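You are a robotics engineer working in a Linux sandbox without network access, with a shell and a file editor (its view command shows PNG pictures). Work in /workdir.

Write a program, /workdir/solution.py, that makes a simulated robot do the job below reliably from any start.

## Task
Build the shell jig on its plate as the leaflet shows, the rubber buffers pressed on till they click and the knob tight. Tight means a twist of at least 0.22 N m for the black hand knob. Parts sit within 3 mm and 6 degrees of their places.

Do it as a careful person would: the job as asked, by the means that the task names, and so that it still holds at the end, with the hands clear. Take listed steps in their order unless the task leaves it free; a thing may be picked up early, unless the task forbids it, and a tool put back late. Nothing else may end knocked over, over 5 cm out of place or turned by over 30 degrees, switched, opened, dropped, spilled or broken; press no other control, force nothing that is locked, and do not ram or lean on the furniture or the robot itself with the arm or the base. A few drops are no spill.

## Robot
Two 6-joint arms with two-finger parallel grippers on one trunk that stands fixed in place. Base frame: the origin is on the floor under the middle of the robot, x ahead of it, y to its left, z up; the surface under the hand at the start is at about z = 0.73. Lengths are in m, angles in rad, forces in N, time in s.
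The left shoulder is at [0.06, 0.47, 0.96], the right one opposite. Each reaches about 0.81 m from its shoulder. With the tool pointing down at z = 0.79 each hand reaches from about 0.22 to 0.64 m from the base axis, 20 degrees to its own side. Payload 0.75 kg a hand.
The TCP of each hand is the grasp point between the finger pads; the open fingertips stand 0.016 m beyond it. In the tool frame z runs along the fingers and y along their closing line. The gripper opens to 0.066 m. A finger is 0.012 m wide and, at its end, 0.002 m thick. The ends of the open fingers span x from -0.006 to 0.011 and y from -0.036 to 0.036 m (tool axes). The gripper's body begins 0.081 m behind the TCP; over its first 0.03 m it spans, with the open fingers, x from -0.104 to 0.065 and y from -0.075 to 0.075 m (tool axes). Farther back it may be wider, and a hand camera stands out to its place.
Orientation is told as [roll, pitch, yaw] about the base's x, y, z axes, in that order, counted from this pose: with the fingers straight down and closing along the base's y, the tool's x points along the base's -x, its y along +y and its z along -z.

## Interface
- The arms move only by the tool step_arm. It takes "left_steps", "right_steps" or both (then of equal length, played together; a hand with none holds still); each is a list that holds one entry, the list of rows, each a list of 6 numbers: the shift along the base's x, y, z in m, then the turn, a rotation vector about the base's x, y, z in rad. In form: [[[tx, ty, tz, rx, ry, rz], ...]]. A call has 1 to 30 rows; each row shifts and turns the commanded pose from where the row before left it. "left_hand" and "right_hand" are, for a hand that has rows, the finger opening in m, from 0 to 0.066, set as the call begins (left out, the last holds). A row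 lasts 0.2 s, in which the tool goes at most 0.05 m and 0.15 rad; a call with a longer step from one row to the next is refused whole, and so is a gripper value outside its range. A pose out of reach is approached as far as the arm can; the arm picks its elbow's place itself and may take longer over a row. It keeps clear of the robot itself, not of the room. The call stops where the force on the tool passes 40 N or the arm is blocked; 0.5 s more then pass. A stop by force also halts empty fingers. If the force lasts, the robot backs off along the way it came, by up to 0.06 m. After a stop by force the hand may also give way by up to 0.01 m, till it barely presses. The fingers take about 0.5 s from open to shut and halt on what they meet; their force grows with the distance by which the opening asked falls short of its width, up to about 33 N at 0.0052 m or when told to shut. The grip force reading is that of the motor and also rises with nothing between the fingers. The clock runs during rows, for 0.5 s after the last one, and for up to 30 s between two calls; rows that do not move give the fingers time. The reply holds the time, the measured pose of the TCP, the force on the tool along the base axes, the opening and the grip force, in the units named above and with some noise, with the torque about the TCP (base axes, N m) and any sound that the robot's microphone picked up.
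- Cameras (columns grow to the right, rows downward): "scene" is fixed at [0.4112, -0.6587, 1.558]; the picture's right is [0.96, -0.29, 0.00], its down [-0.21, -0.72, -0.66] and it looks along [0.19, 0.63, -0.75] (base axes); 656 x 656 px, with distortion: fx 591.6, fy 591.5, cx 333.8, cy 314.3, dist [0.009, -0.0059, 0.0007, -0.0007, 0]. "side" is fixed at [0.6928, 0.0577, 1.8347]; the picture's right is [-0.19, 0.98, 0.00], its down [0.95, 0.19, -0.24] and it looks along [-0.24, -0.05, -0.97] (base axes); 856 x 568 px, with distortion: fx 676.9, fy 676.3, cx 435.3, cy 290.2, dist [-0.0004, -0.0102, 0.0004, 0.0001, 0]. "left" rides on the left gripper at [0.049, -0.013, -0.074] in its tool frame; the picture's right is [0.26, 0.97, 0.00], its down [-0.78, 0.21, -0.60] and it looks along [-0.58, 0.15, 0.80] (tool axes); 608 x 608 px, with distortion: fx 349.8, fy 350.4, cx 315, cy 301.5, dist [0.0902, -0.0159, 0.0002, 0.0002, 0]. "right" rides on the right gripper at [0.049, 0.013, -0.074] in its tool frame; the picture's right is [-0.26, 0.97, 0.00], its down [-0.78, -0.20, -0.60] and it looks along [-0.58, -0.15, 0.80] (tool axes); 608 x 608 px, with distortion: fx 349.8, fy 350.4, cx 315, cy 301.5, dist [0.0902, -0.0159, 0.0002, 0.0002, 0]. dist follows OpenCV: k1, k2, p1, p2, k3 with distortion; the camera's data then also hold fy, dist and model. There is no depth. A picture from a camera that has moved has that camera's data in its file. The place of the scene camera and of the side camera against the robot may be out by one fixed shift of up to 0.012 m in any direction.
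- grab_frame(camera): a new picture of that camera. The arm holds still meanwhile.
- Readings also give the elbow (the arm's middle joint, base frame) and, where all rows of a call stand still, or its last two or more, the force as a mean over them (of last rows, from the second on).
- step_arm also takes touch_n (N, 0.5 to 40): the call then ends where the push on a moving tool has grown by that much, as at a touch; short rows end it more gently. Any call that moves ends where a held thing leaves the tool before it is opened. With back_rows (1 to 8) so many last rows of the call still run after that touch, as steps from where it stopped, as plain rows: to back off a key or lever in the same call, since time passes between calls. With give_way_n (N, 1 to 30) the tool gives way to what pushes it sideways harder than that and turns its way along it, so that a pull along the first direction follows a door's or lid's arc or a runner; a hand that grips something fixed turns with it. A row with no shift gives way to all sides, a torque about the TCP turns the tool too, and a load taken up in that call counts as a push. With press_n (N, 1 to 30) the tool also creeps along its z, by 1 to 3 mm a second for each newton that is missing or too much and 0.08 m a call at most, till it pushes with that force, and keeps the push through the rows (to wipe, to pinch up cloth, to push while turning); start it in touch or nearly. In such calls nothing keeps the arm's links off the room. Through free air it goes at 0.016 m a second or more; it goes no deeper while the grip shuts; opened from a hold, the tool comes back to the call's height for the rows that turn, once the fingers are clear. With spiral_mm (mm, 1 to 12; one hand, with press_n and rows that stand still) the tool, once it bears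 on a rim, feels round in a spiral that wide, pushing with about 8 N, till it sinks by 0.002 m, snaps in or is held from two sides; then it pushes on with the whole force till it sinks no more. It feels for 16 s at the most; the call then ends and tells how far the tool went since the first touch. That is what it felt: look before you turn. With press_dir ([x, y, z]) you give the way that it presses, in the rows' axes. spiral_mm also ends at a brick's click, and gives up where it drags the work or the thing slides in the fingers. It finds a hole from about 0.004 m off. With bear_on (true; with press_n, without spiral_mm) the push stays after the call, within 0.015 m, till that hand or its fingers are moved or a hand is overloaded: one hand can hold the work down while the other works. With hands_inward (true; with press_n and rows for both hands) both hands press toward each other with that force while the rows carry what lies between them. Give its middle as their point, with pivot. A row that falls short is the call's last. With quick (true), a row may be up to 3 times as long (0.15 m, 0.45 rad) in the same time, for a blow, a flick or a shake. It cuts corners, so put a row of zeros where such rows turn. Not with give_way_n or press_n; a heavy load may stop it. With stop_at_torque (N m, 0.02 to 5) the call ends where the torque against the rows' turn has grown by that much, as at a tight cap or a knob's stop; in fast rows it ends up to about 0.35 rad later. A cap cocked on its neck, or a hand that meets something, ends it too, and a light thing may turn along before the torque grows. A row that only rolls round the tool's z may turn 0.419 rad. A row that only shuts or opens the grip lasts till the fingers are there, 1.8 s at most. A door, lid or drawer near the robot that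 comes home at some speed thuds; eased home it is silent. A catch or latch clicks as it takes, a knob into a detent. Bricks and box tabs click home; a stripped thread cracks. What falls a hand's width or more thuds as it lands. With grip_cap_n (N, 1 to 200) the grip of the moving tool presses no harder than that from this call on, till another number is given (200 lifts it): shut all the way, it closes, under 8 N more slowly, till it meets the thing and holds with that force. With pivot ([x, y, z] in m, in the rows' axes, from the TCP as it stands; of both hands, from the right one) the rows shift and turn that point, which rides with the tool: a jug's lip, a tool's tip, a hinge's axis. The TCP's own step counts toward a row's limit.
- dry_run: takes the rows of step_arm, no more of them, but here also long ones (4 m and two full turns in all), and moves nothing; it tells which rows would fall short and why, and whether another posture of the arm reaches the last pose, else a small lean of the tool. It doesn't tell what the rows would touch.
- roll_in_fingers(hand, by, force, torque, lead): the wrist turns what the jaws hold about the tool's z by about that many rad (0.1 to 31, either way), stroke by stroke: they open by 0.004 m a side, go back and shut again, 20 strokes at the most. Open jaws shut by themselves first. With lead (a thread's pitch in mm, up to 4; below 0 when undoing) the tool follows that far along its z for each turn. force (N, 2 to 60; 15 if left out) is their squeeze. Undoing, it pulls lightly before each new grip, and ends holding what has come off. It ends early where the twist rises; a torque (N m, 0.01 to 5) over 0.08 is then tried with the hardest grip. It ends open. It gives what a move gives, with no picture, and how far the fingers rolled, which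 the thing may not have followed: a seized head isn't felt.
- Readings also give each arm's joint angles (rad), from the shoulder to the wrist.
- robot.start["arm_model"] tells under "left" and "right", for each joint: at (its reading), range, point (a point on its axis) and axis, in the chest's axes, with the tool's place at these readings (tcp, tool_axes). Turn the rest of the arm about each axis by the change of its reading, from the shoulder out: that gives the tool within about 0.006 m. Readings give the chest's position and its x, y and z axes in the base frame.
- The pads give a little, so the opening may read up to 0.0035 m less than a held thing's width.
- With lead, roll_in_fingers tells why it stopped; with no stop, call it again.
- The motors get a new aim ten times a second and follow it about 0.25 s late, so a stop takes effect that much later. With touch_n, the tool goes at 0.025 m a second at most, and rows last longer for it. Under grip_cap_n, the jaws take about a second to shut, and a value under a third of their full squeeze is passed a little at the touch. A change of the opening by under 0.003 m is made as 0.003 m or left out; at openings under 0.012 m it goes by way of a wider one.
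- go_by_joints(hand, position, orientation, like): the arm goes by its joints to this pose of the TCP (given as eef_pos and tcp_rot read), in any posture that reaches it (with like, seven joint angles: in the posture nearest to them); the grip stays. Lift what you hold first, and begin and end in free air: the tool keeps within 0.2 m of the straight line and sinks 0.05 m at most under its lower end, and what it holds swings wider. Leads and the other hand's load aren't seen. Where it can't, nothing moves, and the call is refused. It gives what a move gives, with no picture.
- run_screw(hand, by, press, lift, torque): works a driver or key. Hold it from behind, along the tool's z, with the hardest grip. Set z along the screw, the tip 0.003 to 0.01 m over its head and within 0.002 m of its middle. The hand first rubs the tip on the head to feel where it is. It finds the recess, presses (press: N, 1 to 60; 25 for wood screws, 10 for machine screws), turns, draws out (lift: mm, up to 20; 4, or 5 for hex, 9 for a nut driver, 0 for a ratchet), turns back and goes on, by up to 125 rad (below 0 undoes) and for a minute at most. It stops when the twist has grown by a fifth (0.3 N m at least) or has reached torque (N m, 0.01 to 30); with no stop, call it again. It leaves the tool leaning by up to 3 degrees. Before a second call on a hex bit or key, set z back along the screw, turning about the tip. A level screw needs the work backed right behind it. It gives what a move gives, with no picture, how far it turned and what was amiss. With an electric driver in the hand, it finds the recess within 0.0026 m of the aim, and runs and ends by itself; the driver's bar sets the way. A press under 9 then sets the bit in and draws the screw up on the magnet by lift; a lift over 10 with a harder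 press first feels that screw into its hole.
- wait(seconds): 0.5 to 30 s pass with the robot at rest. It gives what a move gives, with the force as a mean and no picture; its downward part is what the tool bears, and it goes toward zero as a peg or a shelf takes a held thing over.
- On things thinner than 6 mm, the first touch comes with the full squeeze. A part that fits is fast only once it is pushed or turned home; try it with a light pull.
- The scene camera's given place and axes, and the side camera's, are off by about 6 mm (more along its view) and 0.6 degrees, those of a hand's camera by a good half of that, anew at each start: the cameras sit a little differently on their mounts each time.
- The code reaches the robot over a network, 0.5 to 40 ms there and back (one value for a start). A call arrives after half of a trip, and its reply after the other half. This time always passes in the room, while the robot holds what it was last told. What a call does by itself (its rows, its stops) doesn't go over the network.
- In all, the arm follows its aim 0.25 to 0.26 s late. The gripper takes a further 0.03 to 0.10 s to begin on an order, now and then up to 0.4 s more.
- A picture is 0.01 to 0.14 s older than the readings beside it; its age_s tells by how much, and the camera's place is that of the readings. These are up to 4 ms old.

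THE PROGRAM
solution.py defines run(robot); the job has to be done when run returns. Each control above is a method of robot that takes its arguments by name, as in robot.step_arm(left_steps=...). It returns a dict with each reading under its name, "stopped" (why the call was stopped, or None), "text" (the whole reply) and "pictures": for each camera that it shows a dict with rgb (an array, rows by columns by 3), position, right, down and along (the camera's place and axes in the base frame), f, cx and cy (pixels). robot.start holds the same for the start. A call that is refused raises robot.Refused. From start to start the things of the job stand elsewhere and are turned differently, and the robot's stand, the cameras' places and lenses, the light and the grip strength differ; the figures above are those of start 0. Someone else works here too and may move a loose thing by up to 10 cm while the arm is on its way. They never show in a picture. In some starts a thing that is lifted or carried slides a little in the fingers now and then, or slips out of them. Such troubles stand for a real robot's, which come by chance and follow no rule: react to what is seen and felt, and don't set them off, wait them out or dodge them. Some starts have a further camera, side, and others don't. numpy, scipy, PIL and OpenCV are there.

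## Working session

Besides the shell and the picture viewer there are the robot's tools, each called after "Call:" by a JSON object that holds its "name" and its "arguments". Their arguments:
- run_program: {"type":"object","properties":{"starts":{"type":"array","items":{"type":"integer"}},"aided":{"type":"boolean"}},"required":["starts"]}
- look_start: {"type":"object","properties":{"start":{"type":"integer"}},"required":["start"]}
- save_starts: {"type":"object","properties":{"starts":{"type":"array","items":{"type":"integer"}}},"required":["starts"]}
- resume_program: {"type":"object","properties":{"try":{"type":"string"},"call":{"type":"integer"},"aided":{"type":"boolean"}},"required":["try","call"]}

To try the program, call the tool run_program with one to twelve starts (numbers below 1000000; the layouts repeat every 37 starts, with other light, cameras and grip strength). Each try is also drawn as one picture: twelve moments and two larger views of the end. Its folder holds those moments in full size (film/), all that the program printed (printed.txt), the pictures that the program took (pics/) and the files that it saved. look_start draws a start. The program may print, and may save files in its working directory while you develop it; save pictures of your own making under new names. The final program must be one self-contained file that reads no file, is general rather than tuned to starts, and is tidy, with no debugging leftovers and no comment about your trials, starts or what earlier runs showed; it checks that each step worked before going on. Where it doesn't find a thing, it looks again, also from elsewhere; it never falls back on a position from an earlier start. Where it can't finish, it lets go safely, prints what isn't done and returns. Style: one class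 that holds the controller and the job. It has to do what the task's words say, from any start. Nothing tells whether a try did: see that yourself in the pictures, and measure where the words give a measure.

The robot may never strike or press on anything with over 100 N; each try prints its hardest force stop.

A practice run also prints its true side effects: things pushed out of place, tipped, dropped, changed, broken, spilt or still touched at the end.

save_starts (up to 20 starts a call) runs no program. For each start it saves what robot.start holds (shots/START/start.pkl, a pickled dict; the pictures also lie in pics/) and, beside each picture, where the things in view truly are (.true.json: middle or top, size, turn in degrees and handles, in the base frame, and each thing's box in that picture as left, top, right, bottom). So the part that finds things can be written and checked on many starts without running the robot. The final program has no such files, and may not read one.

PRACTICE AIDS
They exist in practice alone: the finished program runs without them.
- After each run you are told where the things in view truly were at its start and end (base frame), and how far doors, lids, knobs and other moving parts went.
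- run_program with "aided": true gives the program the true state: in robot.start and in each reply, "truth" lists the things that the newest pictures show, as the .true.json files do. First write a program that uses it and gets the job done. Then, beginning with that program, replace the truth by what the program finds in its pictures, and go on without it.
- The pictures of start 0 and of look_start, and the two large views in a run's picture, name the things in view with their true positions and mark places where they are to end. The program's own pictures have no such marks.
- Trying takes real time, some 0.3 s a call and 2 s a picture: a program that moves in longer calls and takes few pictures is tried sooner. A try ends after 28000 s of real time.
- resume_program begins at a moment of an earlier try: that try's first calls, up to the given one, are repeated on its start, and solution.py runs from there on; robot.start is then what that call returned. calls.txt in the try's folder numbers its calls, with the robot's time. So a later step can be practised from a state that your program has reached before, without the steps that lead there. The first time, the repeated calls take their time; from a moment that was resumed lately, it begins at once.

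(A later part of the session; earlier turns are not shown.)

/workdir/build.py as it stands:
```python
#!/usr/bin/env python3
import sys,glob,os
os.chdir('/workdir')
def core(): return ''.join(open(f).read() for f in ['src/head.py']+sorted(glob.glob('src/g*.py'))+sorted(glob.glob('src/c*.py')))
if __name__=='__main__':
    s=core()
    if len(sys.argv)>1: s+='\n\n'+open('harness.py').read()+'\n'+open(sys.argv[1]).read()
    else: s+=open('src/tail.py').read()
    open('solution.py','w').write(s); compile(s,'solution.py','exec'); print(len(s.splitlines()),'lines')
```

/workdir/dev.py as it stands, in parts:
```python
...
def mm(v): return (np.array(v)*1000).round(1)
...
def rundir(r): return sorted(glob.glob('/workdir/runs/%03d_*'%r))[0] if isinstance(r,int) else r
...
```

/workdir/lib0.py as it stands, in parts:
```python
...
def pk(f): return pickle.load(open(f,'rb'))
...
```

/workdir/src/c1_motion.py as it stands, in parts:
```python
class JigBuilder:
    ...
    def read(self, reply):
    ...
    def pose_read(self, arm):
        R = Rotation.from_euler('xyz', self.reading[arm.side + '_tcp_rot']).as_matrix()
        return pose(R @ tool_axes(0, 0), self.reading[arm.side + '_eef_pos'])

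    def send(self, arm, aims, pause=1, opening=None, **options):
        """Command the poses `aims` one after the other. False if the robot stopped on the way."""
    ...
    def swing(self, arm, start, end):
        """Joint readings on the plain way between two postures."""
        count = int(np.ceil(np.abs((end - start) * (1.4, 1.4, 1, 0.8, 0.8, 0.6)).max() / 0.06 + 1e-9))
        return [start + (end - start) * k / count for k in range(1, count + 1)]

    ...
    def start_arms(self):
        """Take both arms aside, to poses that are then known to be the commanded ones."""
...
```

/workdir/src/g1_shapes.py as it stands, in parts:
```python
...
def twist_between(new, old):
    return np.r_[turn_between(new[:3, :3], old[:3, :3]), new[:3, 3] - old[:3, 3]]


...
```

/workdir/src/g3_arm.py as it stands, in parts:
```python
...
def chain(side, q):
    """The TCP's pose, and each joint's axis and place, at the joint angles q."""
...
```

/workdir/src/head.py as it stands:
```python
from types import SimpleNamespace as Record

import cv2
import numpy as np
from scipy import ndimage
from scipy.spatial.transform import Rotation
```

```bash
cd /workdir && cat > t.py <<'E'
from dev import *
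R=pk(rundir(9)+'/rec.pkl')
q0=R[0][1]
for tag,aim,q,F,M,t in R:
    T,ax,pl=chain('right',q); tau=np.cross(ax,T[:3,3]-pl)@np.array(F)+ax@np.array(M)
    print('%2d'%tag,'aim %5.1f'%mm(aim-q0)[tag%10 if tag>=0 else 0],'q',' '.join('%5.0f'%x for x in mm(q-q0)),' tau',' '.join('%5.2f'%x for x in tau))
E
python3 t.py
```

```text
-1 aim   0.0 q     2     0    27    -4    -3     0  tau  0.43  1.05  4.05 -0.07  3.43 -0.01
 1 aim   3.0 q     2    12    12    -1     4     2  tau  0.49  2.31  4.82 -0.16  3.30 -0.05
 1 aim   6.0 q     2    14    10    -1     6     2  tau -0.05  0.61  2.68 -0.19  2.27 -0.01
 1 aim   9.0 q     2    14    10    -1     4     2  tau  0.20 -0.86  1.23 -0.07  1.70  0.01
 1 aim  12.0 q     2    16    10    -1    -3     2  tau  0.15 -2.24 -1.74  0.05 -0.40 -0.01
 1 aim  15.0 q     2    23    12    -1     3     0  tau  0.17  1.07  3.66 -0.22  2.82 -0.07
 1 aim  18.0 q     2    23    12     1    -1     0  tau  0.25 -2.43 -2.21  0.08 -0.77 -0.06
 1 aim  21.0 q     2    23    15     1    -8     0  tau  0.12 -1.07 -0.10 -0.06  0.41 -0.02
 1 aim  24.0 q     2    26    15     3    -4     0  tau  0.58 -1.39  0.35  0.06  1.06 -0.01
 1 aim  27.0 q     2    33    15    -1    -4     0  tau  0.40  0.69  3.35  0.13  2.64  0.05
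 1 aim  30.0 q     2    35    15    -2    -4     0  tau  0.75  0.49  2.72  0.26  2.34  0.01
 1 aim  27.0 q     2    35    15    -2    -3     0  tau  0.10  2.00  4.23 -0.08  2.86 -0.01
 1 aim  24.0 q     2    35    15    -2    -1     0  tau  0.13  1.57  3.89 -0.03  2.74  0.01
 1 aim  21.0 q     2    35    15    -2    -1     0  tau -0.07 -0.47 -0.03 -0.09  0.26 -0.01
 1 aim  18.0 q     2    35    10    -2     4     0  tau  0.68  2.19  4.29  0.00  2.83 -0.03
 1 aim  15.0 q     2    35     1    -2    11     0  tau  0.26  0.24  0.91 -0.00  0.76 -0.05
 1 aim  12.0 q     2    35     6     1     1    -2  tau -0.19 -1.16 -2.72 -0.06 -1.87 -0.03
 1 aim   9.0 q     2    35     6     1     3    -2  tau -0.05  1.84  1.89 -0.20  0.74 -0.03
 1 aim   6.0 q     2    35     6     1     8    -2  tau  0.09  2.49  2.43 -0.13  0.95 -0.00
 1 aim   3.0 q     2    35     5     1     4    -2  tau -1.11 -1.08 -4.42 -0.12 -3.52  0.02
 1 aim   0.0 q     2    35     5     1     3    -2  tau  0.04  1.18 -1.10  0.08 -1.69  0.00
 1 aim  -3.0 q     2    33     5     1     8    -2  tau -0.18  3.11  1.58 -0.07 -0.14  0.02
 1 aim  -6.0 q     2    31     5     1     6    -2  tau -0.50 -0.82 -4.91 -0.03 -4.09 -0.01
 1 aim  -9.0 q     0    30     6     1     3    -2  tau -0.43  0.59 -2.94 -0.11 -3.06  0.04
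 1 aim -12.0 q     0    30     3     1    10    -2  tau  0.30  3.04  1.56 -0.06 -0.09 -0.03
 1 aim -15.0 q     0    21     6     1     4    -2  tau  0.07 -1.03 -5.37  0.14 -4.41 -0.00
 1 aim -18.0 q     0    21     8     1     3    -2  tau  0.27  1.90 -0.96  0.01 -1.90 -0.00
 1 aim -21.0 q     0    21     6     1    10    -2  tau -0.72  2.15 -0.75 -0.33 -1.73 -0.07
 1 aim -24.0 q     0    16     6     1     8    -2  tau -0.32  0.72 -2.75 -0.12 -2.95 -0.01
 1 aim -27.0 q     0     9    10     1     3    -3  tau -0.82 -0.81 -5.19 -0.21 -4.33 -0.05
 1 aim -30.0 q     0     9    10     1     3    -3  tau -0.21  2.41 -0.64 -0.18 -1.89 -0.04
 1 aim -27.0 q     0     7    10     1     3    -3  tau -0.44  0.15 -3.53 -0.11 -3.29 -0.04
 1 aim -24.0 q     0     7    12     1    -1    -3  tau -0.41 -0.96 -4.85 -0.04 -3.93 -0.02
 1 aim -21.0 q     0     7    10     3     4    -3  tau -0.37  1.20  0.60 -0.24 -0.09 -0.04
 1 aim -18.0 q     0     7    10     3     3    -3  tau -0.22 -0.98 -3.16 -0.04 -2.34  0.01
 1 aim -15.0 q     0     7    15     3    -3    -3  tau -0.25 -1.07 -3.77 -0.03 -2.88 -0.00
 1 aim -12.0 q     0     7    17     3     1    -3  tau  0.14  1.92  2.44 -0.14  1.21 -0.03
 1 aim  -9.0 q     0     7    13     3     1    -3  tau -0.03  1.94  3.05 -0.19  1.94  0.01
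 1 aim  -6.0 q     0     7    13     3    -3    -3  tau -0.17 -1.20 -1.63  0.01 -0.80 -0.01
 1 aim  -3.0 q     0     7     6     3     6    -3  tau  0.16  1.31  3.86 -0.00  2.93  0.03
 1 aim   0.0 q     0     9     6     3     6    -3  tau  0.52 -0.55  1.36  0.18  1.69 -0.00
11 aim   0.0 q     0     9     8     3     1    -3  tau -0.50 -1.64 -1.96  0.02 -0.91  0.02
11 aim   0.0 q     0     9    10     3     1    -3  tau -0.62 -1.35 -1.59 -0.02 -0.72  0.05
 2 aim   3.0 q     0     9    10     3    -1    -3  tau -0.12 -1.97 -2.34  0.11 -1.11  0.03
 2 aim   6.0 q     0    10    12    -2     1    -3  tau -0.12 -0.97  0.29 -0.01  0.60 -0.05
 2 aim   9.0 q     0    10    12    -2     1    -3  tau -0.07 -1.86 -1.91  0.11 -0.89  0.01
 2 aim  12.0 q     0    10    15    -2     6    -3  tau  0.28  1.03  3.20 -0.13  2.35 -0.05
 2 aim  15.0 q     0    10    15    -2     6    -3  tau -0.63 -2.05 -1.94 -0.24 -0.68 -0.03
 2 aim  18.0 q     0    12    27    -1    -3    -3  tau  0.58 -1.87 -2.39  0.18 -1.19 -0.03
 2 aim  21.0 q     0    12    29     3    -3    -3  tau -0.15 -0.71 -0.30 -0.12 -0.03 -0.03
 2 aim  18.0 q     0    12    29     3    -1    -3  tau -0.11 -0.50  0.91  0.00  1.02  0.01
 2 aim  15.0 q     0    12    27     1     1    -3  tau  0.58  1.64  4.15  0.13  2.94  0.04
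 2 aim  12.0 q     0    12    17     1     8    -3  tau  0.18  1.84  4.80 -0.03  3.46  0.02
 2 aim   9.0 q     0    12    17     1     4    -3  tau -0.19 -0.38 -0.46 -0.09 -0.18 -0.02
 2 aim   6.0 q     0    14     8     1    10    -3  tau  0.71  1.82  4.59  0.03  3.32 -0.01
 2 aim   3.0 q     0    14     8     1     6    -3  tau -0.50 -1.52 -2.51 -0.06 -1.48  0.01
 2 aim   0.0 q     0    14     8     1     4    -3  tau -0.11  0.76  1.94 -0.14  1.45 -0.01
 2 aim  -3.0 q     0    14     3     1     8    -3  tau  0.22  0.73  2.08  0.03  1.64  0.04
 2 aim  -6.0 q     0    14    -2     1     8    -3  tau  0.14  1.58  4.53 -0.19  3.38 -0.03
 2 aim  -9.0 q     0    14    -2     1     6    -3  tau  0.37 -0.33  0.44  0.09  0.70  0.03
 2 aim -12.0 q     0    14    -2     1     6    -3  tau  0.44  0.98  2.99 -0.03  2.28 -0.02
 2 aim -15.0 q     0    14    -9     1    10    -3  tau -0.25  1.86  4.25 -0.28  3.01 -0.02
 2 aim -18.0 q     0    14    -9     1    10    -3  tau  0.35  0.12  0.83  0.09  0.87  0.03
 2 aim -21.0 q     0    14   -15     1    10    -3  tau  0.53  0.66  2.46  0.03  1.98 -0.00
 2 aim -18.0 q     0    14   -15     1    10    -3  tau  0.05 -0.34  0.55 -0.01  0.81 -0.01
 2 aim -15.0 q     0    14   -11     1     3    -3  tau -0.15 -2.04 -2.91  0.03 -1.65 -0.00
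 2 aim -12.0 q     0    14    -9     1     4    -3  tau -0.17 -1.45 -2.01  0.12 -1.24  0.03
 2 aim  -9.0 q     0    14    -1     1    -1    -3  tau  0.10 -1.24 -1.81  0.19 -1.19 -0.00
 2 aim  -6.0 q     0    14     3    -1     1    -3  tau -0.14 -1.79 -2.76  0.12 -1.61  0.01
 2 aim  -3.0 q     0    14     5    -1     3    -2  tau  0.21  1.31  2.26  0.06  1.38  0.00
 2 aim   0.0 q     0    14     5    -2     3    -2  tau -0.27  0.37  1.63 -0.10  1.33  0.01
12 aim   0.0 q     0    16     5    -2     3    -2  tau  0.03  0.49  1.54  0.03  1.20  0.04
12 aim   0.0 q     0    16     3    -2     3    -2  tau  0.16  0.02  1.08  0.06  0.95  0.00
 4 aim   3.0 q     0    16     3     1     8    -2  tau -0.02  1.26  2.96 -0.27  2.02 -0.04
 4 aim   6.0 q     0    16     8     3    10    -2  tau -0.27 -1.64 -2.86 -0.05 -1.75 -0.03
 4 aim   9.0 q     0    16     8     1    13    -2  tau  0.08  1.58  3.79 -0.05  2.65  0.03
 4 aim  12.0 q     0    16     8     1    15    -2  tau -0.59 -0.71 -0.82 -0.06 -0.40  0.06
 4 aim  15.0 q     0    16    13     1    11    -2  tau  0.44 -2.20 -3.74  0.41 -2.32  0.05
 4 aim  12.0 q     0    16    15     1    11    -2  tau  0.00 -1.50 -3.08  0.19 -2.03  0.02
 4 aim   9.0 q     0    16    15     1    11    -2  tau -0.26  1.36  2.02 -0.10  1.16  0.02
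 4 aim   6.0 q     0    16    10     1    15    -2  tau  0.45  1.54  3.65  0.07  2.53  0.01
 4 aim   3.0 q     0    16    10     3     8    -3  tau  0.14 -1.33 -1.88  0.05 -0.98 -0.02
 4 aim   0.0 q     0    16    10     3     8    -3  tau  0.10 -0.64 -1.29 -0.01 -0.75  0.02
 4 aim  -3.0 q     0    16     5     3     8    -3  tau  0.18  2.00  4.29 -0.20  2.92 -0.03
 4 aim  -6.0 q     0    17    -8     3    10    -5  tau  0.17  1.74  4.49 -0.16  3.28  0.01
 4 aim  -9.0 q     0    19    -4     3    -1     0  tau  0.27 -0.92 -0.86  0.18 -0.29  0.03
 4 aim -12.0 q     0    19    -6     3     3     0  tau  0.19  1.46  4.24 -0.04  3.18 -0.03
 4 aim -15.0 q     0    19    -2     3    -8     0  tau  0.13 -1.25 -1.85  0.09 -1.02 -0.00
 4 aim -12.0 q     0    19    -2     1    -8     0  tau -0.27 -1.08 -1.59  0.02 -1.01  0.01
 4 aim  -9.0 q     0    19    -2     1    -8     0  tau -0.45 -0.97 -1.82  0.03 -1.29  0.03
 4 aim  -6.0 q     0    19     6     1    -6     0  tau -0.44  0.27  0.28 -0.05 -0.04  0.05
 4 aim  -3.0 q     0    19     6     1    -6     0  tau -0.33 -0.92 -1.50  0.06 -0.97  0.05
 4 aim   0.0 q     0    19     6    -1    -3     0  tau -0.21  0.33 -0.07  0.02 -0.42  0.04
14 aim   0.0 q     0    19     6    -1    -1     0  tau -0.23  0.73  0.42  0.01 -0.08  0.05
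14 aim   0.0 q     0    19     6    -1    -1     0  tau  0.24  0.16 -0.03  0.17 -0.23  0.02
 0 aim   1.5 q     0    19     8    -1    -1     2  tau  0.07  1.66  2.48  0.01  1.40  0.01
 0 aim   3.0 q     0    19     6    -1     1     4  tau -0.26  0.86  0.86 -0.11  0.28  0.00
 0 aim   4.5 q     2    19     6    -1     1     0  tau -0.53 -1.18 -2.70 -0.16 -1.88 -0.03
 0 aim   6.0 q     2    19     8    -1     1     0  tau -0.16 -0.40 -0.56 -0.10 -0.34 -0.02
 0 aim   7.5 q     3    19     8    -1     1     0  tau -0.34  0.87  1.12 -0.16  0.60  0.02
 0 aim   9.0 q     5    19     8    -1     1     0  tau -0.67 -1.94 -3.43 -0.12 -2.16 -0.06
 0 aim   7.5 q     5    19     8    -1     1     0  tau -0.24 -1.17 -2.39 -0.03 -1.58 -0.04
 0 aim   6.0 q     5    19     8    -1     1     0  tau -0.07 -0.42 -1.01 -0.02 -0.71 -0.03
 0 aim   4.5 q     5    19    10    -1     1     0  tau -0.05 -1.30 -3.18  0.02 -2.21 -0.03
 0 aim   3.0 q     5    19    10    -1     1     0  tau  0.60  0.98  1.68  0.02  1.02 -0.02
 0 aim   1.5 q     3    19    10    -1     1    -3  tau  0.00 -0.38 -0.95 -0.03 -0.72 -0.00
 0 aim   0.0 q     2    19    10    -1     1    -2  tau -0.01  0.51  0.25 -0.00 -0.07 -0.03
 0 aim  -1.5 q     2    17    10    -1     1     0  tau -0.19  0.69  0.52 -0.05  0.07  0.03
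 0 aim  -3.0 q     0    17    10    -1     1     0  tau  0.17  1.17  1.86 -0.00  1.03  0.01
 0 aim  -4.5 q    -2    17    10    -1     1     0  tau  0.53  1.18  2.09  0.06  1.26  0.02
 0 aim  -6.0 q    -4    17    10    -1     1     0  tau  0.19  0.70  0.35  0.02 -0.11  0.03
 0 aim  -7.5 q    -5    17    10    -1     1    -3  tau  0.14  1.54  2.24 -0.09  1.21 -0.02
 0 aim  -9.0 q    -5    17     8    -1     3     0  tau  0.06  0.10 -0.11  0.06 -0.25 -0.00
 0 aim  -7.5 q    -5    17     8    -1     3     0  tau  0.44  0.17 -0.33  0.14 -0.48  0.02
 0 aim  -6.0 q    -5    17     8    -1     3     0  tau  0.50  1.82  2.35  0.07  1.18  0.02
 0 aim  -4.5 q    -5    17     8    -1     3     0  tau -0.27 -0.68 -1.30 -0.06 -0.86 -0.03
 0 aim  -3.0 q    -5    17     8    -1     3     2  tau  0.21  1.71  3.27 -0.09  2.17 -0.01
 0 aim  -1.5 q    -4    17     8    -1     3     4  tau  0.31  1.56  2.26 -0.03  1.30  0.01
 0 aim   0.0 q    -4    17     8    -1     3     0  tau  0.29  1.62  2.91 -0.08  1.82 -0.01
10 aim   0.0 q    -4    17     6    -1     3     0  tau  0.05  1.11  1.93 -0.12  1.15  0.01
10 aim   0.0 q    -4    19     6     1     4     0  tau -0.08  1.04  1.86 -0.16  1.14  0.02
 3 aim   3.0 q    -4    19     6     1     4     0  tau -0.63  0.94  2.37 -0.36  1.69  0.01
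 3 aim   6.0 q    -2    19     6     1     4     0  tau  0.03 -1.15 -2.60  0.11 -1.79  0.03
 3 aim   9.0 q    -2    19     6     6     4     0  tau -0.03 -0.41 -0.38 -0.08 -0.22 -0.03
 3 aim  12.0 q    -2    19     6     6     4     0  tau  0.15 -0.23 -0.33 -0.00 -0.25  0.01
 3 aim  15.0 q    -2    19     6    12     6     0  tau -0.13  1.61  3.17 -0.29  2.06 -0.04
 3 aim  12.0 q    -2    19     6    12     6     0  tau  0.06 -0.32 -0.14 -0.07 -0.04 -0.03
 3 aim   9.0 q    -2    19     6    12     6     0  tau -0.10  0.10 -0.07 -0.19 -0.15 -0.06
 3 aim   6.0 q    -2    19     6     5     6     2  tau -0.45 -1.28 -2.14  0.08 -1.26  0.04
 3 aim   3.0 q    -2    19     6     5     4     2  tau -0.03 -1.33 -2.48  0.16 -1.54 -0.01
 3 aim   0.0 q    -2    19     6     5     4     2  tau -0.27  0.14 -0.24 -0.00 -0.21  0.02
 3 aim  -3.0 q    -2    19     8    -1     1     2  tau -0.47 -1.32 -3.03  0.07 -2.07  0.03
 3 aim  -6.0 q    -2    17    10    -1     1     2  tau -0.31 -0.82 -1.53  0.06 -0.90  0.05
 3 aim  -9.0 q    -2    17    10    -7    -1     2  tau -0.31 -1.00 -2.00  0.06 -1.26  0.03
 3 aim -12.0 q    -2    17    12    -7    -3     2  tau -1.05 -1.80 -3.56 -0.17 -2.36  0.01
 3 aim -15.0 q    -2    17    13   -11    -3    -2  tau -0.33 -1.86 -3.77  0.15 -2.50  0.07
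 3 aim -12.0 q    -2    17    13   -11    -1    -2  tau  0.57  2.26  3.21  0.06  1.79 -0.01
 3 aim  -9.0 q    -2    17    13   -11    -1    -2  tau -0.14  1.97  2.69 -0.17  1.44 -0.05
 3 aim  -6.0 q    -2    17    13   -11    -1    -2  tau  0.44  1.08  2.35  0.05  1.56 -0.02
 3 aim  -3.0 q    -2    17     6    -4    10     0  tau  0.13  1.73  3.51 -0.20  2.35 -0.03
 3 aim   0.0 q    -2    17     6    -4    10     0  tau -0.09  1.76  3.47 -0.29  2.25 -0.04
13 aim   0.0 q    -2    17     5    -4    10     0  tau  0.00  2.14  3.34 -0.23  2.00 -0.04
13 aim   0.0 q    -2    17     3    -4    11     0  tau  0.25  1.48  2.62 -0.12  1.64 -0.05
```

```bash
cd /workdir && cat > e2.py <<'E'
def main(b):
    b.start_arms(); a=b.right
    q=np.array([0.7,0.7,0.95,0.1,1.2,0.3])
    b.send(a,[chain(a.side,x)[0] for x in b.swing(a,a.q,q)],pause=3)
    T0=a.aim
    def go(tag,rows,**k):
        r=b.robot.step_arm(right_steps=[rows],**k); b.read(r)
        print(tag,'q',' '.join('%4.0f'%x for x in mm(a.q-q)),' T',' '.join('%5.1f'%x for x in mm(twist_between(b.pose_read(a),T0))),' F',r['right_contact_force'],r['right_moment'],r['time_s'])
    Z=[0.]*6
    def tiny(k,s=1e-5): return [0,0,s*(-1)**k,0,0,0]
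    for k in range(12): go('A',[Z])
    for k in range(8): go('B',[Z]*4)
    for k in range(12): go('C',[tiny(k)])
    for k in range(12): go('D',[tiny(k,0.0005)])
    for k in range(12): go('E',[tiny(k,0.0005),Z,Z,Z])
    for k in range(12): go('F',[tiny(k,0.0005)],touch_n=30)
    for k in range(12): go('G',[tiny(k,0.0005)],give_way_n=30)
    for k in range(12): go('H',[tiny(k,0.0005)],quick=True)
    for k in range(12): go('I',[tiny(k,0.0005)],pivot=[0,0,-0.01])
    print(b.reading['text'])
E
./build.py e2.py
```

```text
967 lines
```

Call:
{"name": "run_program", "arguments": {"starts": [6]}}

```text
start 6: the program ran to its end; ended at 97 s after 107 calls; force stops 0; side effects: none; picture: runs/010_start6/film.png
truly, at the start (base frame, m): long rib middle [0.51, 0.418, 0.812], turned 0.0 degrees; long rib middle [0.51, 0.375, 0.812], turned 0.0 degrees; low cross rib middle [0.51, 0.332, 0.8], turned 0.0 degrees; tall cross rib middle [0.51, 0.289, 0.809], turned 0.0 degrees; low cross rib middle [0.51, 0.246, 0.8], turned 0.0 degrees; stop post middle [0.35, -0.166, 0.762], turned -108.0 degrees; heel pin middle [0.627, -0.369, 0.761], turned -58.0 degrees; brass sleeve middle [0.373, 0.034, 0.751], turned 18.0 degrees; clamp strap middle [0.482, -0.349, 0.748], turned -155.0 degrees; rubber buffer middle [0.362, -0.104, 0.75], turned 44.0 degrees; rubber buffer middle [0.344, -0.304, 0.75], turned -160.0 degrees; rubber buffer middle [0.559, -0.374, 0.75], turned -30.0 degrees; rubber buffer middle [0.386, -0.225, 0.75], turned 58.0 degrees; rubber buffer middle [0.386, -0.37, 0.75], turned 172.0 degrees; rubber buffer middle [0.441, -0.225, 0.75], turned 58.0 degrees; black hand knob middle [0.49, -0.271, 0.754], turned -91.0 degrees
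truly, at the end (base frame, m): long rib middle [0.51, 0.418, 0.812], turned 0.0 degrees; long rib middle [0.51, 0.375, 0.812], turned 0.0 degrees; low cross rib middle [0.51, 0.332, 0.8], turned 0.0 degrees; tall cross rib middle [0.51, 0.289, 0.809], turned 0.0 degrees; low cross rib middle [0.51, 0.246, 0.8], turned 0.0 degrees; stop post middle [0.35, -0.166, 0.762], turned -108.0 degrees; heel pin middle [0.627, -0.369, 0.761], turned -58.0 degrees; brass sleeve middle [0.373, 0.034, 0.751], turned 18.0 degrees; clamp strap middle [0.482, -0.349, 0.748], turned -155.0 degrees; rubber buffer middle [0.362, -0.104, 0.75], turned 44.0 degrees; rubber buffer middle [0.344, -0.304, 0.75], turned -160.0 degrees; rubber buffer middle [0.559, -0.374, 0.75], turned -30.0 degrees; rubber buffer middle [0.386, -0.225, 0.75], turned 58.0 degrees; rubber buffer middle [0.386, -0.37, 0.75], turned 172.0 degrees; rubber buffer middle [0.441, -0.225, 0.75], turned 58.0 degrees; black hand knob middle [0.49, -0.271, 0.754], turned -91.0 degrees
 86.6
H q    0   16    8   -1    4   -2  T -17.6  19.0  -0.7  -2.1  -1.7 -12.0  F [-9.8, -7.9, -3.5] [0.18, -0.24, -0.01] 87.3
H q    0   16    3   -1    4   -2  T -14.7  16.9  -0.3  -1.5  -1.6 -10.5  F [-13.3, -10.5, -2.4] [0.24, -0.25, -0.01] 88.0
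I q    0   16    3   -1    4   -2  T -14.7  16.9  -0.3  -1.4  -1.5 -10.4  F [-7.2, -8.2, -1.6] [0.15, -0.22, 0.04] 88.7
I q    0   16    3   -1    4   -2  T -14.7  16.9  -0.3  -1.4  -1.5 -10.4  F [-7.9, -7.3, -1.2] [0.13, -0.18, 0.01] 89.5
I q    0   16    3   -1    4   -2  T -14.7  16.9  -0.3  -1.4  -1.4 -10.4  F [-7.5, -7.6, -2.5] [0.13, -0.22, -0.02] 90.2
I q    0   16    1   -1    4   -2  T -14.7  16.9  -0.3  -1.3  -1.4 -10.4  F [1.0, 1.4, 1.1] [-0.02, 0.0, 0.01] 90.9
I q    0   16    3   -1    4   -2  T -14.7  16.9  -0.3  -1.4  -1.5 -10.5  F [1.5, 0.2, 2.0] [0.0, 0.01, -0.02] 91.6
I q    0   16    3   -1    4   -2  T -14.7  16.9  -0.3  -1.4  -1.5 -10.6  F [1.7, 0.6, 0.4] [0.02, 0.0, 0.0] 92.3
I q    0   16    3   -1    4   -2  T -14.7  16.9  -0.3  -1.4  -1.5 -10.6  F [-0.2, 0.5, 0.7] [0.0, -0.01, -0.01] 93.1
I q    0   16    3   -1    4   -2  T -14.7  16.9  -0.3  -1.4  -1.5 -10.7  F [2.6, 1.6, 2.3] [-0.12, 0.05, -0.02] 93.8
I q    0   16    3   -1    4   -2  T -14.7  16.9  -0.3  -1.4  -1.6 -10.8  F [2.3, 2.0, 1.6] [-0.09, 0.04, 0.02] 94.5
I q    0   16    3   -1    4   -2  T -14.7  16.9  -0.3  -1.5  -1.6 -10.9  F [2.3, 2.1, 2.7] [-0.07, 0.14, 0.03] 95.2
I q    0   16    3   -1    4   -2  T -14.7  16.9  -0.3  -1.5  -1.6 -11.0  F [2.5, 2.1, 1.8] [-0.06, 0.04, 0.03] 95.9
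I q    0   16    3   -1    4   -2  T -15.4  18.8  -0.2  -1.4  -1.2 -11.1  F [1.9, 1.3, 1.8] [-0.04, 0.08, 0.01] 96.7
time_s: 96.7
left_eef_pos: [0.309, 0.447, 1.0364]
left_tcp_rot: [-0.002, 0.014, -0.002]
left_contact_force: [0.1, -1.4, 0.1]
left_moment: [-0.02, -0.01, 0.0]
left_finger_gap: 0.066
left_gripper_force: 0.1
left_joint angles: [0.091, -0.347, 0.0, 2.005, 0.003, 1.497, 0.087]
left_elbow: [0.014, 0.474, 1.2621]
right_eef_pos: [0.502, -0.0735, 0.9259]
right_tcp_rot: [0.178, -0.223, 0.356]
right_contact_force: [1.9, 1.3, 1.8]
right_moment: [-0.04, 0.08, 0.01]
right_finger_gap: 0.066
right_gripper_force: 0.1
right_joint angles: [0.7, 0.716, 0.0, 0.953, 0.099, 1.204, 0.298]
right_elbow: [0.2451, -0.3139, 1.147]
right joints allow a turn about the tool's z of: [2.618, -3.316]
chest position: [-0.0001, 0.0, 0.9603]
chest axes: [[1.0, 0.0, 0.0], [0.0, 1.0, 0.0], [0.0, 0.0, 1.0]]
real 82 s, of it robot 81 s, calls 107, pictures 0, sim 97 s
```

```bash
cd /workdir && cat runs/010*/printed.txt
```

```text
A q   -2    3   19    1    3   -2  T -13.6  19.5   0.2  -3.1  -3.4  -9.0  F [-12.6, -9.5, -0.3] [-0.03, 0.15, 0.03] 10.6
A q   -2    3   19    1    3   -2  T -13.6  19.5   0.2  -3.0  -3.3  -8.9  F [-11.2, -10.7, -1.7] [-0.01, 0.12, 0.05] 11.3
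A q   -2    3   19    1    3   -2  T -13.6  19.5   0.2  -3.0  -3.3  -8.9  F [-11.0, -10.2, -0.6] [0.0, 0.12, 0.02] 12.0
A q   -2    5   17    1    3   -2  T -13.6  19.5   0.2  -2.9  -3.2  -8.9  F [-11.2, -9.1, -0.4] [-0.03, 0.14, 0.05] 12.7
A q   -2    5   17    1    3   -2  T -13.6  19.5   0.2  -2.9  -3.1  -8.9  F [-10.3, -9.9, 0.1] [0.0, 0.11, -0.01] 13.4
A q   -2    5   17    1    3   -2  T -13.6  19.5   0.2  -2.8  -3.1  -8.9  F [-10.4, -8.0, 0.0] [0.01, 0.1, 0.01] 14.1
A q   -2    5   17    1    3   -2  T -13.6  19.5   0.2  -2.8  -3.0  -8.9  F [-9.6, -8.2, -0.5] [-0.01, 0.12, 0.02] 14.9
A q   -2    5   17    1    3   -2  T -13.6  19.5   0.2  -2.8  -3.1  -9.0  F [-8.6, -7.6, -0.6] [0.0, 0.13, 0.0] 15.6
A q   -2    5   17    1    3   -2  T -12.9  17.6   0.2  -2.8  -3.1  -9.0  F [-7.6, -7.8, -0.3] [0.0, 0.11, 0.05] 16.3
A q   -2    5   15    1    3   -2  T -12.9  17.6   0.2  -2.8  -3.0  -9.1  F [-7.3, -7.6, -0.5] [0.01, 0.06, 0.04] 17.0
A q   -2    5   15    1    3   -2  T -12.9  17.6   0.2  -2.7  -3.0  -9.1  F [-8.6, -6.6, 0.1] [-0.02, 0.09, 0.0] 17.7
A q   -2    5   15    1    3   -2  T -12.9  17.6   0.2  -2.7  -3.0  -9.1  F [-7.9, -6.0, -0.7] [0.02, 0.05, -0.01] 18.5
B q   -2    7   15    1    3   -2  T -12.9  17.6   0.2  -2.7  -2.9  -9.2  F [-7.3, -6.4, -0.1] [0.03, 0.08, 0.03] 19.8
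B q   -2    7   15    1    3   -2  T -12.9  17.6   0.2  -2.6  -2.8  -9.2  F [-6.3, -5.6, 0.0] [-0.01, 0.09, 0.0] 21.1
B q   -2    7   15    1    3   -2  T -12.9  17.6   0.2  -2.6  -2.7  -9.3  F [-5.9, -5.2, 0.2] [0.01, 0.1, 0.02] 22.4
B q    0    7   13    1    3   -2  T -12.9  17.6   0.2  -2.6  -2.7  -9.4  F [-5.7, -4.7, 0.3] [0.02, 0.06, 0.02] 23.7
B q    0    7   13    1    3   -2  T -12.9  17.6   0.2  -2.6  -2.6  -9.4  F [-5.6, -4.2, 0.8] [0.02, 0.1, 0.04] 25.1
B q    0    7   13    1    3   -2  T -12.9  17.6   0.2  -2.5  -2.6  -9.5  F [-4.3, -4.6, -0.1] [0.01, 0.06, 0.01] 26.4
B q    0    9   13    1    3   -2  T -12.9  17.6   0.2  -2.5  -2.4  -9.6  F [-5.1, -4.0, 0.8] [-0.01, 0.05, 0.01] 27.7
B q    0    9   13    1    1   -2  T -14.7  16.9  -0.3  -2.5  -2.3  -9.7  F [-4.1, -3.8, 0.5] [-0.02, 0.04, 0.01] 29.0
C q    0    9   13    1    1   -2  T -14.7  16.9  -0.3  -2.5  -2.3  -9.8  F [-4.1, -4.6, 0.1] [0.0, 0.02, -0.01] 29.7
C q    0    9   13    1    1   -2  T -14.7  16.9  -0.3  -2.5  -2.3  -9.8  F [-4.2, -4.1, 0.4] [-0.02, 0.08, -0.02] 30.5
C q    0    9   13    1    1   -2  T -14.7  16.9  -0.3  -2.5  -2.3  -9.8  F [-4.3, -4.4, 0.9] [-0.01, 0.04, 0.03] 31.2
C q    0    9   13    1    1   -2  T -14.7  16.9  -0.3  -2.5  -2.2  -9.9  F [-4.2, -3.2, -0.5] [0.01, 0.04, 0.0] 31.9
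C q    0    9   13    1    1   -2  T -14.7  16.9  -0.3  -2.5  -2.2  -9.9  F [-4.0, -3.3, 0.7] [0.0, 0.06, -0.03] 32.6
C q    0    9   13    1    1   -2  T -14.7  16.9  -0.3  -2.5  -2.2 -10.0  F [-3.8, -3.5, -1.1] [0.01, 0.08, 0.0] 33.3
C q    0    9   13    1    1   -2  T -14.7  16.9  -0.3  -2.5  -2.2 -10.0  F [-3.2, -2.6, 0.5] [0.01, 0.01, -0.01] 34.0
C q    0    9   13    1    1   -2  T -14.7  16.9  -0.3  -2.5  -2.2 -10.1  F [-3.2, -2.9, 0.3] [0.03, 0.04, 0.0] 34.8
C q    0    9   13    1    1   -2  T -14.7  16.9  -0.3  -2.5  -2.2 -10.1  F [-2.9, -3.7, 1.0] [0.01, 0.06, -0.02] 35.5
C q    0    9   13    1    1   -2  T -14.7  16.9  -0.3  -2.2  -2.2  -9.9  F [-3.7, -1.6, 1.8] [-0.01, 0.01, 0.01] 36.2
C q    0    9   13    1    1   -2  T -14.7  16.9  -0.3  -2.2  -2.2  -9.9  F [-3.1, -3.0, 0.4] [0.0, 0.04, -0.03] 36.9
C q    0    9   13    1    1   -2  T -14.7  16.9  -0.3  -2.2  -2.2 -10.0  F [-2.9, -3.3, 1.0] [0.02, 0.0, -0.01] 37.7
D q    0   10   13    1    1   -2  T -14.7  16.9  -0.3  -2.2  -2.2 -10.0  F [-3.0, -1.5, -0.3] [-0.03, 0.04, -0.01] 38.4
D q    0   10   13    1    1   -2  T -14.7  16.9  -0.3  -2.2  -2.2 -10.1  F [-2.3, -2.1, 0.5] [-0.03, 0.07, 0.03] 39.1
D q    0   10   13    1    1   -2  T -14.7  16.9  -0.3  -2.2  -2.2 -10.1  F [-3.4, -3.5, -0.2] [-0.01, 0.01, 0.05] 39.8
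D q    0   10   12    1    1   -2  T -14.7  16.9  -0.3  -2.2  -2.2 -10.1  F [-6.1, -5.0, -0.6] [0.08, -0.03, 0.02] 40.5
D q    0   10   12    1    1   -2  T -14.7  16.9  -0.3  -2.2  -2.2 -10.1  F [-7.0, -4.6, -0.2] [0.09, -0.05, 0.01] 41.3
D q    0   10   12    1    1   -2  T -14.7  16.9  -0.3  -2.2  -2.1 -10.2  F [-7.0, -5.4, -0.6] [0.05, -0.07, -0.02] 42.0
D q    0   10   12    1    1   -2  T -14.7  16.9  -0.3  -2.1  -2.1 -10.2  F [-5.4, -4.9, -0.2] [0.03, -0.02, -0.04] 42.7
D q    0   10   12    1    1   -2  T -14.7  16.9  -0.3  -2.1  -2.1 -10.2  F [-5.7, -4.0, -0.2] [0.06, -0.08, 0.01] 43.4
D q    0   10   12    1    1   -2  T -14.7  16.9  -0.3  -2.1  -2.1 -10.2  F [-5.1, -4.2, -0.2] [0.05, -0.05, -0.02] 44.1
D q    0   10   12    1    1   -2  T -14.7  16.9  -0.3  -2.1  -2.1 -10.2  F [-4.0, -4.4, -0.8] [0.03, -0.04, -0.05] 44.9
D q    0   10   12    1    3   -2  T -14.7  16.9  -0.3  -2.1  -2.1 -10.2  F [-4.8, -4.4, -0.5] [0.09, -0.03, -0.01] 45.6
D q    0   10   12    1    3   -2  T -14.7  16.9  -0.3  -2.1  -2.1 -10.3  F [-6.1, -5.3, -0.3] [0.04, -0.07, -0.01] 46.3
E q    0   10   12    1    3   -2  T -14.7  16.9  -0.3  -2.0  -2.0 -10.3  F [-4.8, -4.7, -0.9] [0.08, -0.11, -0.03] 47.6
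E q    0   10   10    1    3   -2  T -14.7  16.9  -0.3  -2.0  -2.0 -10.3  F [-5.6, -4.9, -1.0] [0.05, -0.05, -0.03] 48.9
E q    0   12   10    1    3   -2  T -14.7  16.9  -0.3  -2.0  -2.0 -10.3  F [-5.3, -3.6, 0.3] [0.09, -0.08, -0.01] 50.2
E q    0   12   10    1    3   -2  T -14.7  16.9  -0.3  -1.9  -1.9 -10.4  F [-4.9, -4.0, -0.6] [0.04, 0.0, 0.01] 51.6
E q    0   12   10    1    3   -2  T -14.7  16.9  -0.3  -1.9  -1.9 -10.4  F [-5.0, -3.5, 0.4] [0.08, -0.04, 0.01] 52.9
E q    0   12   10    1    3   -2  T -14.7  16.9  -0.3  -1.9  -1.9 -10.4  F [-6.2, -5.6, 0.6] [0.08, -0.07, 0.05] 54.2
E q    0   12   10    1    3   -2  T -14.7  16.9  -0.3  -2.0  -1.7 -10.6  F [-5.9, -4.2, -0.5] [0.1, -0.05, -0.03] 55.5
E q    0   12   10    1    3   -2  T -14.7  16.9  -0.3  -2.0  -1.6 -10.6  F [-5.2, -4.6, -1.0] [0.09, -0.06, 0.0] 56.9
E q    0   12    8   -1    3   -2  T -15.4  18.8  -0.2  -2.1  -1.7 -10.6  F [-8.9, -7.9, -2.2] [0.18, -0.21, -0.03] 58.2
E q    0   12    8   -1    3   -2  T -15.4  18.8  -0.2  -2.0  -1.6 -10.6  F [-4.6, -4.6, -0.7] [0.01, -0.03, 0.0] 59.5
E q    0   12    8   -1    3   -2  T -15.4  18.8  -0.2  -2.0  -1.6 -10.5  F [-8.2, -7.7, -1.4] [0.18, -0.22, -0.01] 60.8
E q    0   14    8   -1    3   -2  T -15.4  18.8  -0.2  -1.9  -1.5 -10.5  F [-5.2, -4.6, -0.5] [0.03, -0.02, 0.0] 62.1
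F q    0   14    6   -1    3   -2  T -15.4  18.8  -0.2  -1.9  -1.5 -10.6  F [-5.1, -5.0, -0.5] [0.03, 0.0, 0.01] 62.8
F q    0   14    6   -1    3   -2  T -14.7  16.9  -0.3  -1.9  -1.5 -10.6  F [-5.8, -4.5, 0.0] [0.02, -0.01, -0.02] 63.6
F q    0   14    6   -1    4   -2  T -15.4  18.8  -0.2  -1.9  -1.5 -10.6  F [4.2, 4.0, 2.6] [-0.14, 0.19, 0.01] 64.3
F q    0   14    6   -1    3   -2  T -15.4  18.8  -0.2  -1.9  -1.5 -10.7  F [4.5, 3.9, 3.4] [-0.15, 0.16, 0.05] 65.0
F q    0   14    8   -1    3   -2  T -15.4  18.8  -0.2  -1.9  -1.6 -10.9  F [2.6, 2.7, 1.5] [-0.04, 0.03, 0.01] 65.7
F q    0   14    8   -1    3   -2  T -15.4  18.8  -0.2  -2.0  -1.6 -10.9  F [-7.4, -6.5, -1.6] [0.17, -0.17, 0.01] 66.4
F q    0   14    8   -1    3   -2  T -15.4  18.8  -0.2  -1.9  -1.6 -10.9  F [-6.7, -6.0, -1.6] [0.14, -0.18, 0.01] 67.2
F q    0   14    6   -1    3   -2  T -15.4  18.8  -0.2  -1.9  -1.5 -10.8  F [-6.4, -6.0, -2.1] [0.14, -0.14, -0.02] 67.9
F q    0   14    6   -1    4   -2  T -15.4  18.8  -0.2  -1.9  -1.5 -10.8  F [-6.7, -4.9, -1.5] [0.14, -0.12, 0.03] 68.6
F q    0   14    6   -1    4   -2  T -15.4  18.8  -0.2  -1.9  -1.5 -10.9  F [6.0, 5.6, 3.4] [-0.2, 0.25, 0.02] 69.3
F q    0   14    8   -1    3   -2  T -15.4  18.8  -0.2  -1.9  -1.6 -11.0  F [-6.5, -5.2, -1.4] [0.09, -0.12, 0.0] 70.0
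F q    0   14    6   -1    4   -2  T -15.4  18.8  -0.2  -1.9  -1.5 -10.9  F [-6.9, -5.8, -1.6] [0.16, -0.14, 0.0] 70.8
G q    0   14    6   -1    4   -2  T -15.4  18.8  -0.2  -1.9  -1.5 -10.9  F [-6.6, -4.9, -0.4] [0.17, -0.14, -0.02] 71.5
G q    0   14    6   -1    4   -2  T -15.4  18.8  -0.2  -1.9  -1.5 -10.9  F [-6.2, -5.0, -2.0] [0.12, -0.13, -0.04] 72.2
G q    0   14    6   -1    4   -2  T -15.4  18.8  -0.2  -1.8  -1.5 -10.9  F [-7.2, -5.3, -0.8] [0.12, -0.15, 0.02] 72.9
G q    0   14    6   -1    4   -2  T -15.4  18.8  -0.2  -1.8  -1.5 -10.9  F [-5.7, -4.3, -1.6] [0.13, -0.16, -0.01] 73.6
G q    0   14    6   -1    4   -2  T -15.4  18.8  -0.2  -1.8  -1.4 -10.9  F [-5.3, -5.8, -0.6] [0.12, -0.12, 0.01] 74.3
G q    0   14    6   -1    4   -2  T -15.4  18.8  -0.2  -1.8  -1.4 -10.8  F [-4.8, -3.9, -1.0] [0.11, -0.1, -0.02] 75.1
G q    0   14    6   -1    4   -2  T -15.4  18.8  -0.2  -1.8  -1.4 -10.8  F [-5.3, -3.7, -1.1] [0.09, -0.13, 0.02] 75.8
G q    0   16    5   -1    4   -2  T -15.4  18.8  -0.2  -1.8  -1.4 -10.8  F [-4.9, -2.8, 0.1] [0.05, -0.13, 0.0] 76.5
G q    0   16    5   -1    4   -2  T -15.4  18.8  -0.2  -1.7  -1.4 -10.8  F [-5.1, -3.7, -1.2] [0.1, -0.13, -0.03] 77.2
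G q    0   16    5   -1    4   -2  T -15.4  18.8  -0.2  -1.7  -1.4 -10.8  F [-4.2, -2.7, -1.1] [0.1, -0.07, 0.01] 78.0
G q    0   16    5   -1    4   -2  T -15.4  18.8  -0.2  -1.7  -1.4 -10.8  F [-4.6, -3.7, 0.6] [0.14, -0.11, 0.01] 78.7
G q    0   16    5   -1    4   -2  T -15.4  18.8  -0.2  -1.7  -1.3 -10.8  F [-4.7, -3.5, -0.7] [0.09, -0.06, 0.03] 79.4
H q    0   16    5   -1    4   -2  T -15.4  18.8  -0.2  -1.7  -1.3 -10.8  F [-4.3, -4.2, -0.6] [0.09, -0.11, 0.01] 80.1
H q    0   16    5   -1    4   -2  T -15.4  18.8  -0.2  -1.7  -1.3 -10.9  F [2.2, 3.0, 1.2] [0.0, 0.09, 0.05] 80.8
H q    0   16    5   -1    4   -2  T -15.4  18.8  -0.2  -1.7  -1.4 -10.9  F [2.3, 2.4, 2.5] [-0.02, 0.06, -0.01] 81.5
H q    0   16    6   -1    4   -2  T -15.4  18.8  -0.2  -1.9  -1.7 -11.3  F [6.2, 5.6, 3.7] [-0.23, 0.24, 0.02] 82.3
H q    0   16    6   -1    4   -2  T -15.4  18.8  -0.2  -1.9  -1.7 -11.5  F [4.4, 3.7, 1.7] [-0.08, 0.1, 0.05] 83.0
H q    0   16    6   -1    4   -2  T -15.4  18.8  -0.2  -1.9  -1.8 -11.5  F [4.1, 3.8, 2.2] [-0.1, 0.08, 0.05] 83.7
H q    0   16    6   -1    4   -2  T -15.4  18.8  -0.2  -2.0  -1.8 -11.6  F [2.9, 2.7, 1.4] [0.04, -0.03, 0.01] 84.4
H q    0   16    6   -1    4   -2  T -15.4  18.8  -0.2  -2.0  -1.8 -11.7  F [2.2, 2.1, 0.3] [0.0, -0.05, -0.04] 85.2
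H q    0   16    6   -1    4   -2  T -15.4  18.8  -0.2  -2.0  -1.9 -11.7  F [3.5, 2.5, 0.9] [0.0, -0.02, 0.04] 85.9
H q    0   16    6   -1    4   -2  T -15.8  19.7  -0.2  -2.1  -1.9 -11.8  F [7.0, 6.7, 3.6] [-0.2, 0.26, 0.03] 86.6
H q    0   16    8   -1    4   -2  T -17.6  19.0  -0.7  -2.1  -1.7 -12.0  F [-9.8, -7.9, -3.5] [0.18, -0.24, -0.01] 87.3
H q    0   16    3   -1    4   -2  T -14.7  16.9  -0.3  -1.5  -1.6 -10.5  F [-13.3, -10.5, -2.4] [0.24, -0.25, -0.01] 88.0
I q    0   16    3   -1    4   -2  T -14.7  16.9  -0.3  -1.4  -1.5 -10.4  F [-7.2, -8.2, -1.6] [0.15, -0.22, 0.04] 88.7
I q    0   16    3   -1    4   -2  T -14.7  16.9  -0.3  -1.4  -1.5 -10.4  F [-7.9, -7.3, -1.2] [0.13, -0.18, 0.01] 89.5
I q    0   16    3   -1    4   -2  T -14.7  16.9  -0.3  -1.4  -1.4 -10.4  F [-7.5, -7.6, -2.5] [0.13, -0.22, -0.02] 90.2
I q    0   16    1   -1    4   -2  T -14.7  16.9  -0.3  -1.3  -1.4 -10.4  F [1.0, 1.4, 1.1] [-0.02, 0.0, 0.01] 90.9
I q    0   16    3   -1    4   -2  T -14.7  16.9  -0.3  -1.4  -1.5 -10.5  F [1.5, 0.2, 2.0] [0.0, 0.01, -0.02] 91.6
I q    0   16    3   -1    4   -2  T -14.7  16.9  -0.3  -1.4  -1.5 -10.6  F [1.7, 0.6, 0.4] [0.02, 0.0, 0.0] 92.3
I q    0   16    3   -1    4   -2  T -14.7  16.9  -0.3  -1.4  -1.5 -10.6  F [-0.2, 0.5, 0.7] [0.0, -0.01, -0.01] 93.1
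I q    0   16    3   -1    4   -2  T -14.7  16.9  -0.3  -1.4  -1.5 -10.7  F [2.6, 1.6, 2.3] [-0.12, 0.05, -0.02] 93.8
I q    0   16    3   -1    4   -2  T -14.7  16.9  -0.3  -1.4  -1.6 -10.8  F [2.3, 2.0, 1.6] [-0.09, 0.04, 0.02] 94.5
I q    0   16    3   -1    4   -2  T -14.7  16.9  -0.3  -1.5  -1.6 -10.9  F [2.3, 2.1, 2.7] [-0.07, 0.14, 0.03] 95.2
I q    0   16    3   -1    4   -2  T -14.7  16.9  -0.3  -1.5  -1.6 -11.0  F [2.5, 2.1, 1.8] [-0.06, 0.04, 0.03] 95.9
I q    0   16    3   -1    4   -2  T -15.4  18.8  -0.2  -1.4  -1.2 -11.1  F [1.9, 1.3, 1.8] [-0.04, 0.08, 0.01] 96.7
time_s: 96.7
left_eef_pos: [0.309, 0.447, 1.0364]
left_tcp_rot: [-0.002, 0.014, -0.002]
left_contact_force: [0.1, -1.4, 0.1]
left_moment: [-0.02, -0.01, 0.0]
left_finger_gap: 0.066
left_gripper_force: 0.1
left_joint angles: [0.091, -0.347, 0.0, 2.005, 0.003, 1.497, 0.087]
left_elbow: [0.014, 0.474, 1.2621]
right_eef_pos: [0.502, -0.0735, 0.9259]
right_tcp_rot: [0.178, -0.223, 0.356]
right_contact_force: [1.9, 1.3, 1.8]
right_moment: [-0.04, 0.08, 0.01]
right_finger_gap: 0.066
right_gripper_force: 0.1
right_joint angles: [0.7, 0.716, 0.0, 0.953, 0.099, 1.204, 0.298]
right_elbow: [0.2451, -0.3139, 1.147]
right joints allow a turn about the tool's z of: [2.618, -3.316]
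chest position: [-0.0001, 0.0, 0.9603]
chest axes: [[1.0, 0.0, 0.0], [0.0, 1.0, 0.0], [0.0, 0.0, 1.0]]
real 82 s, of it robot 81 s, calls 107, pictures 0, sim 97 s
```

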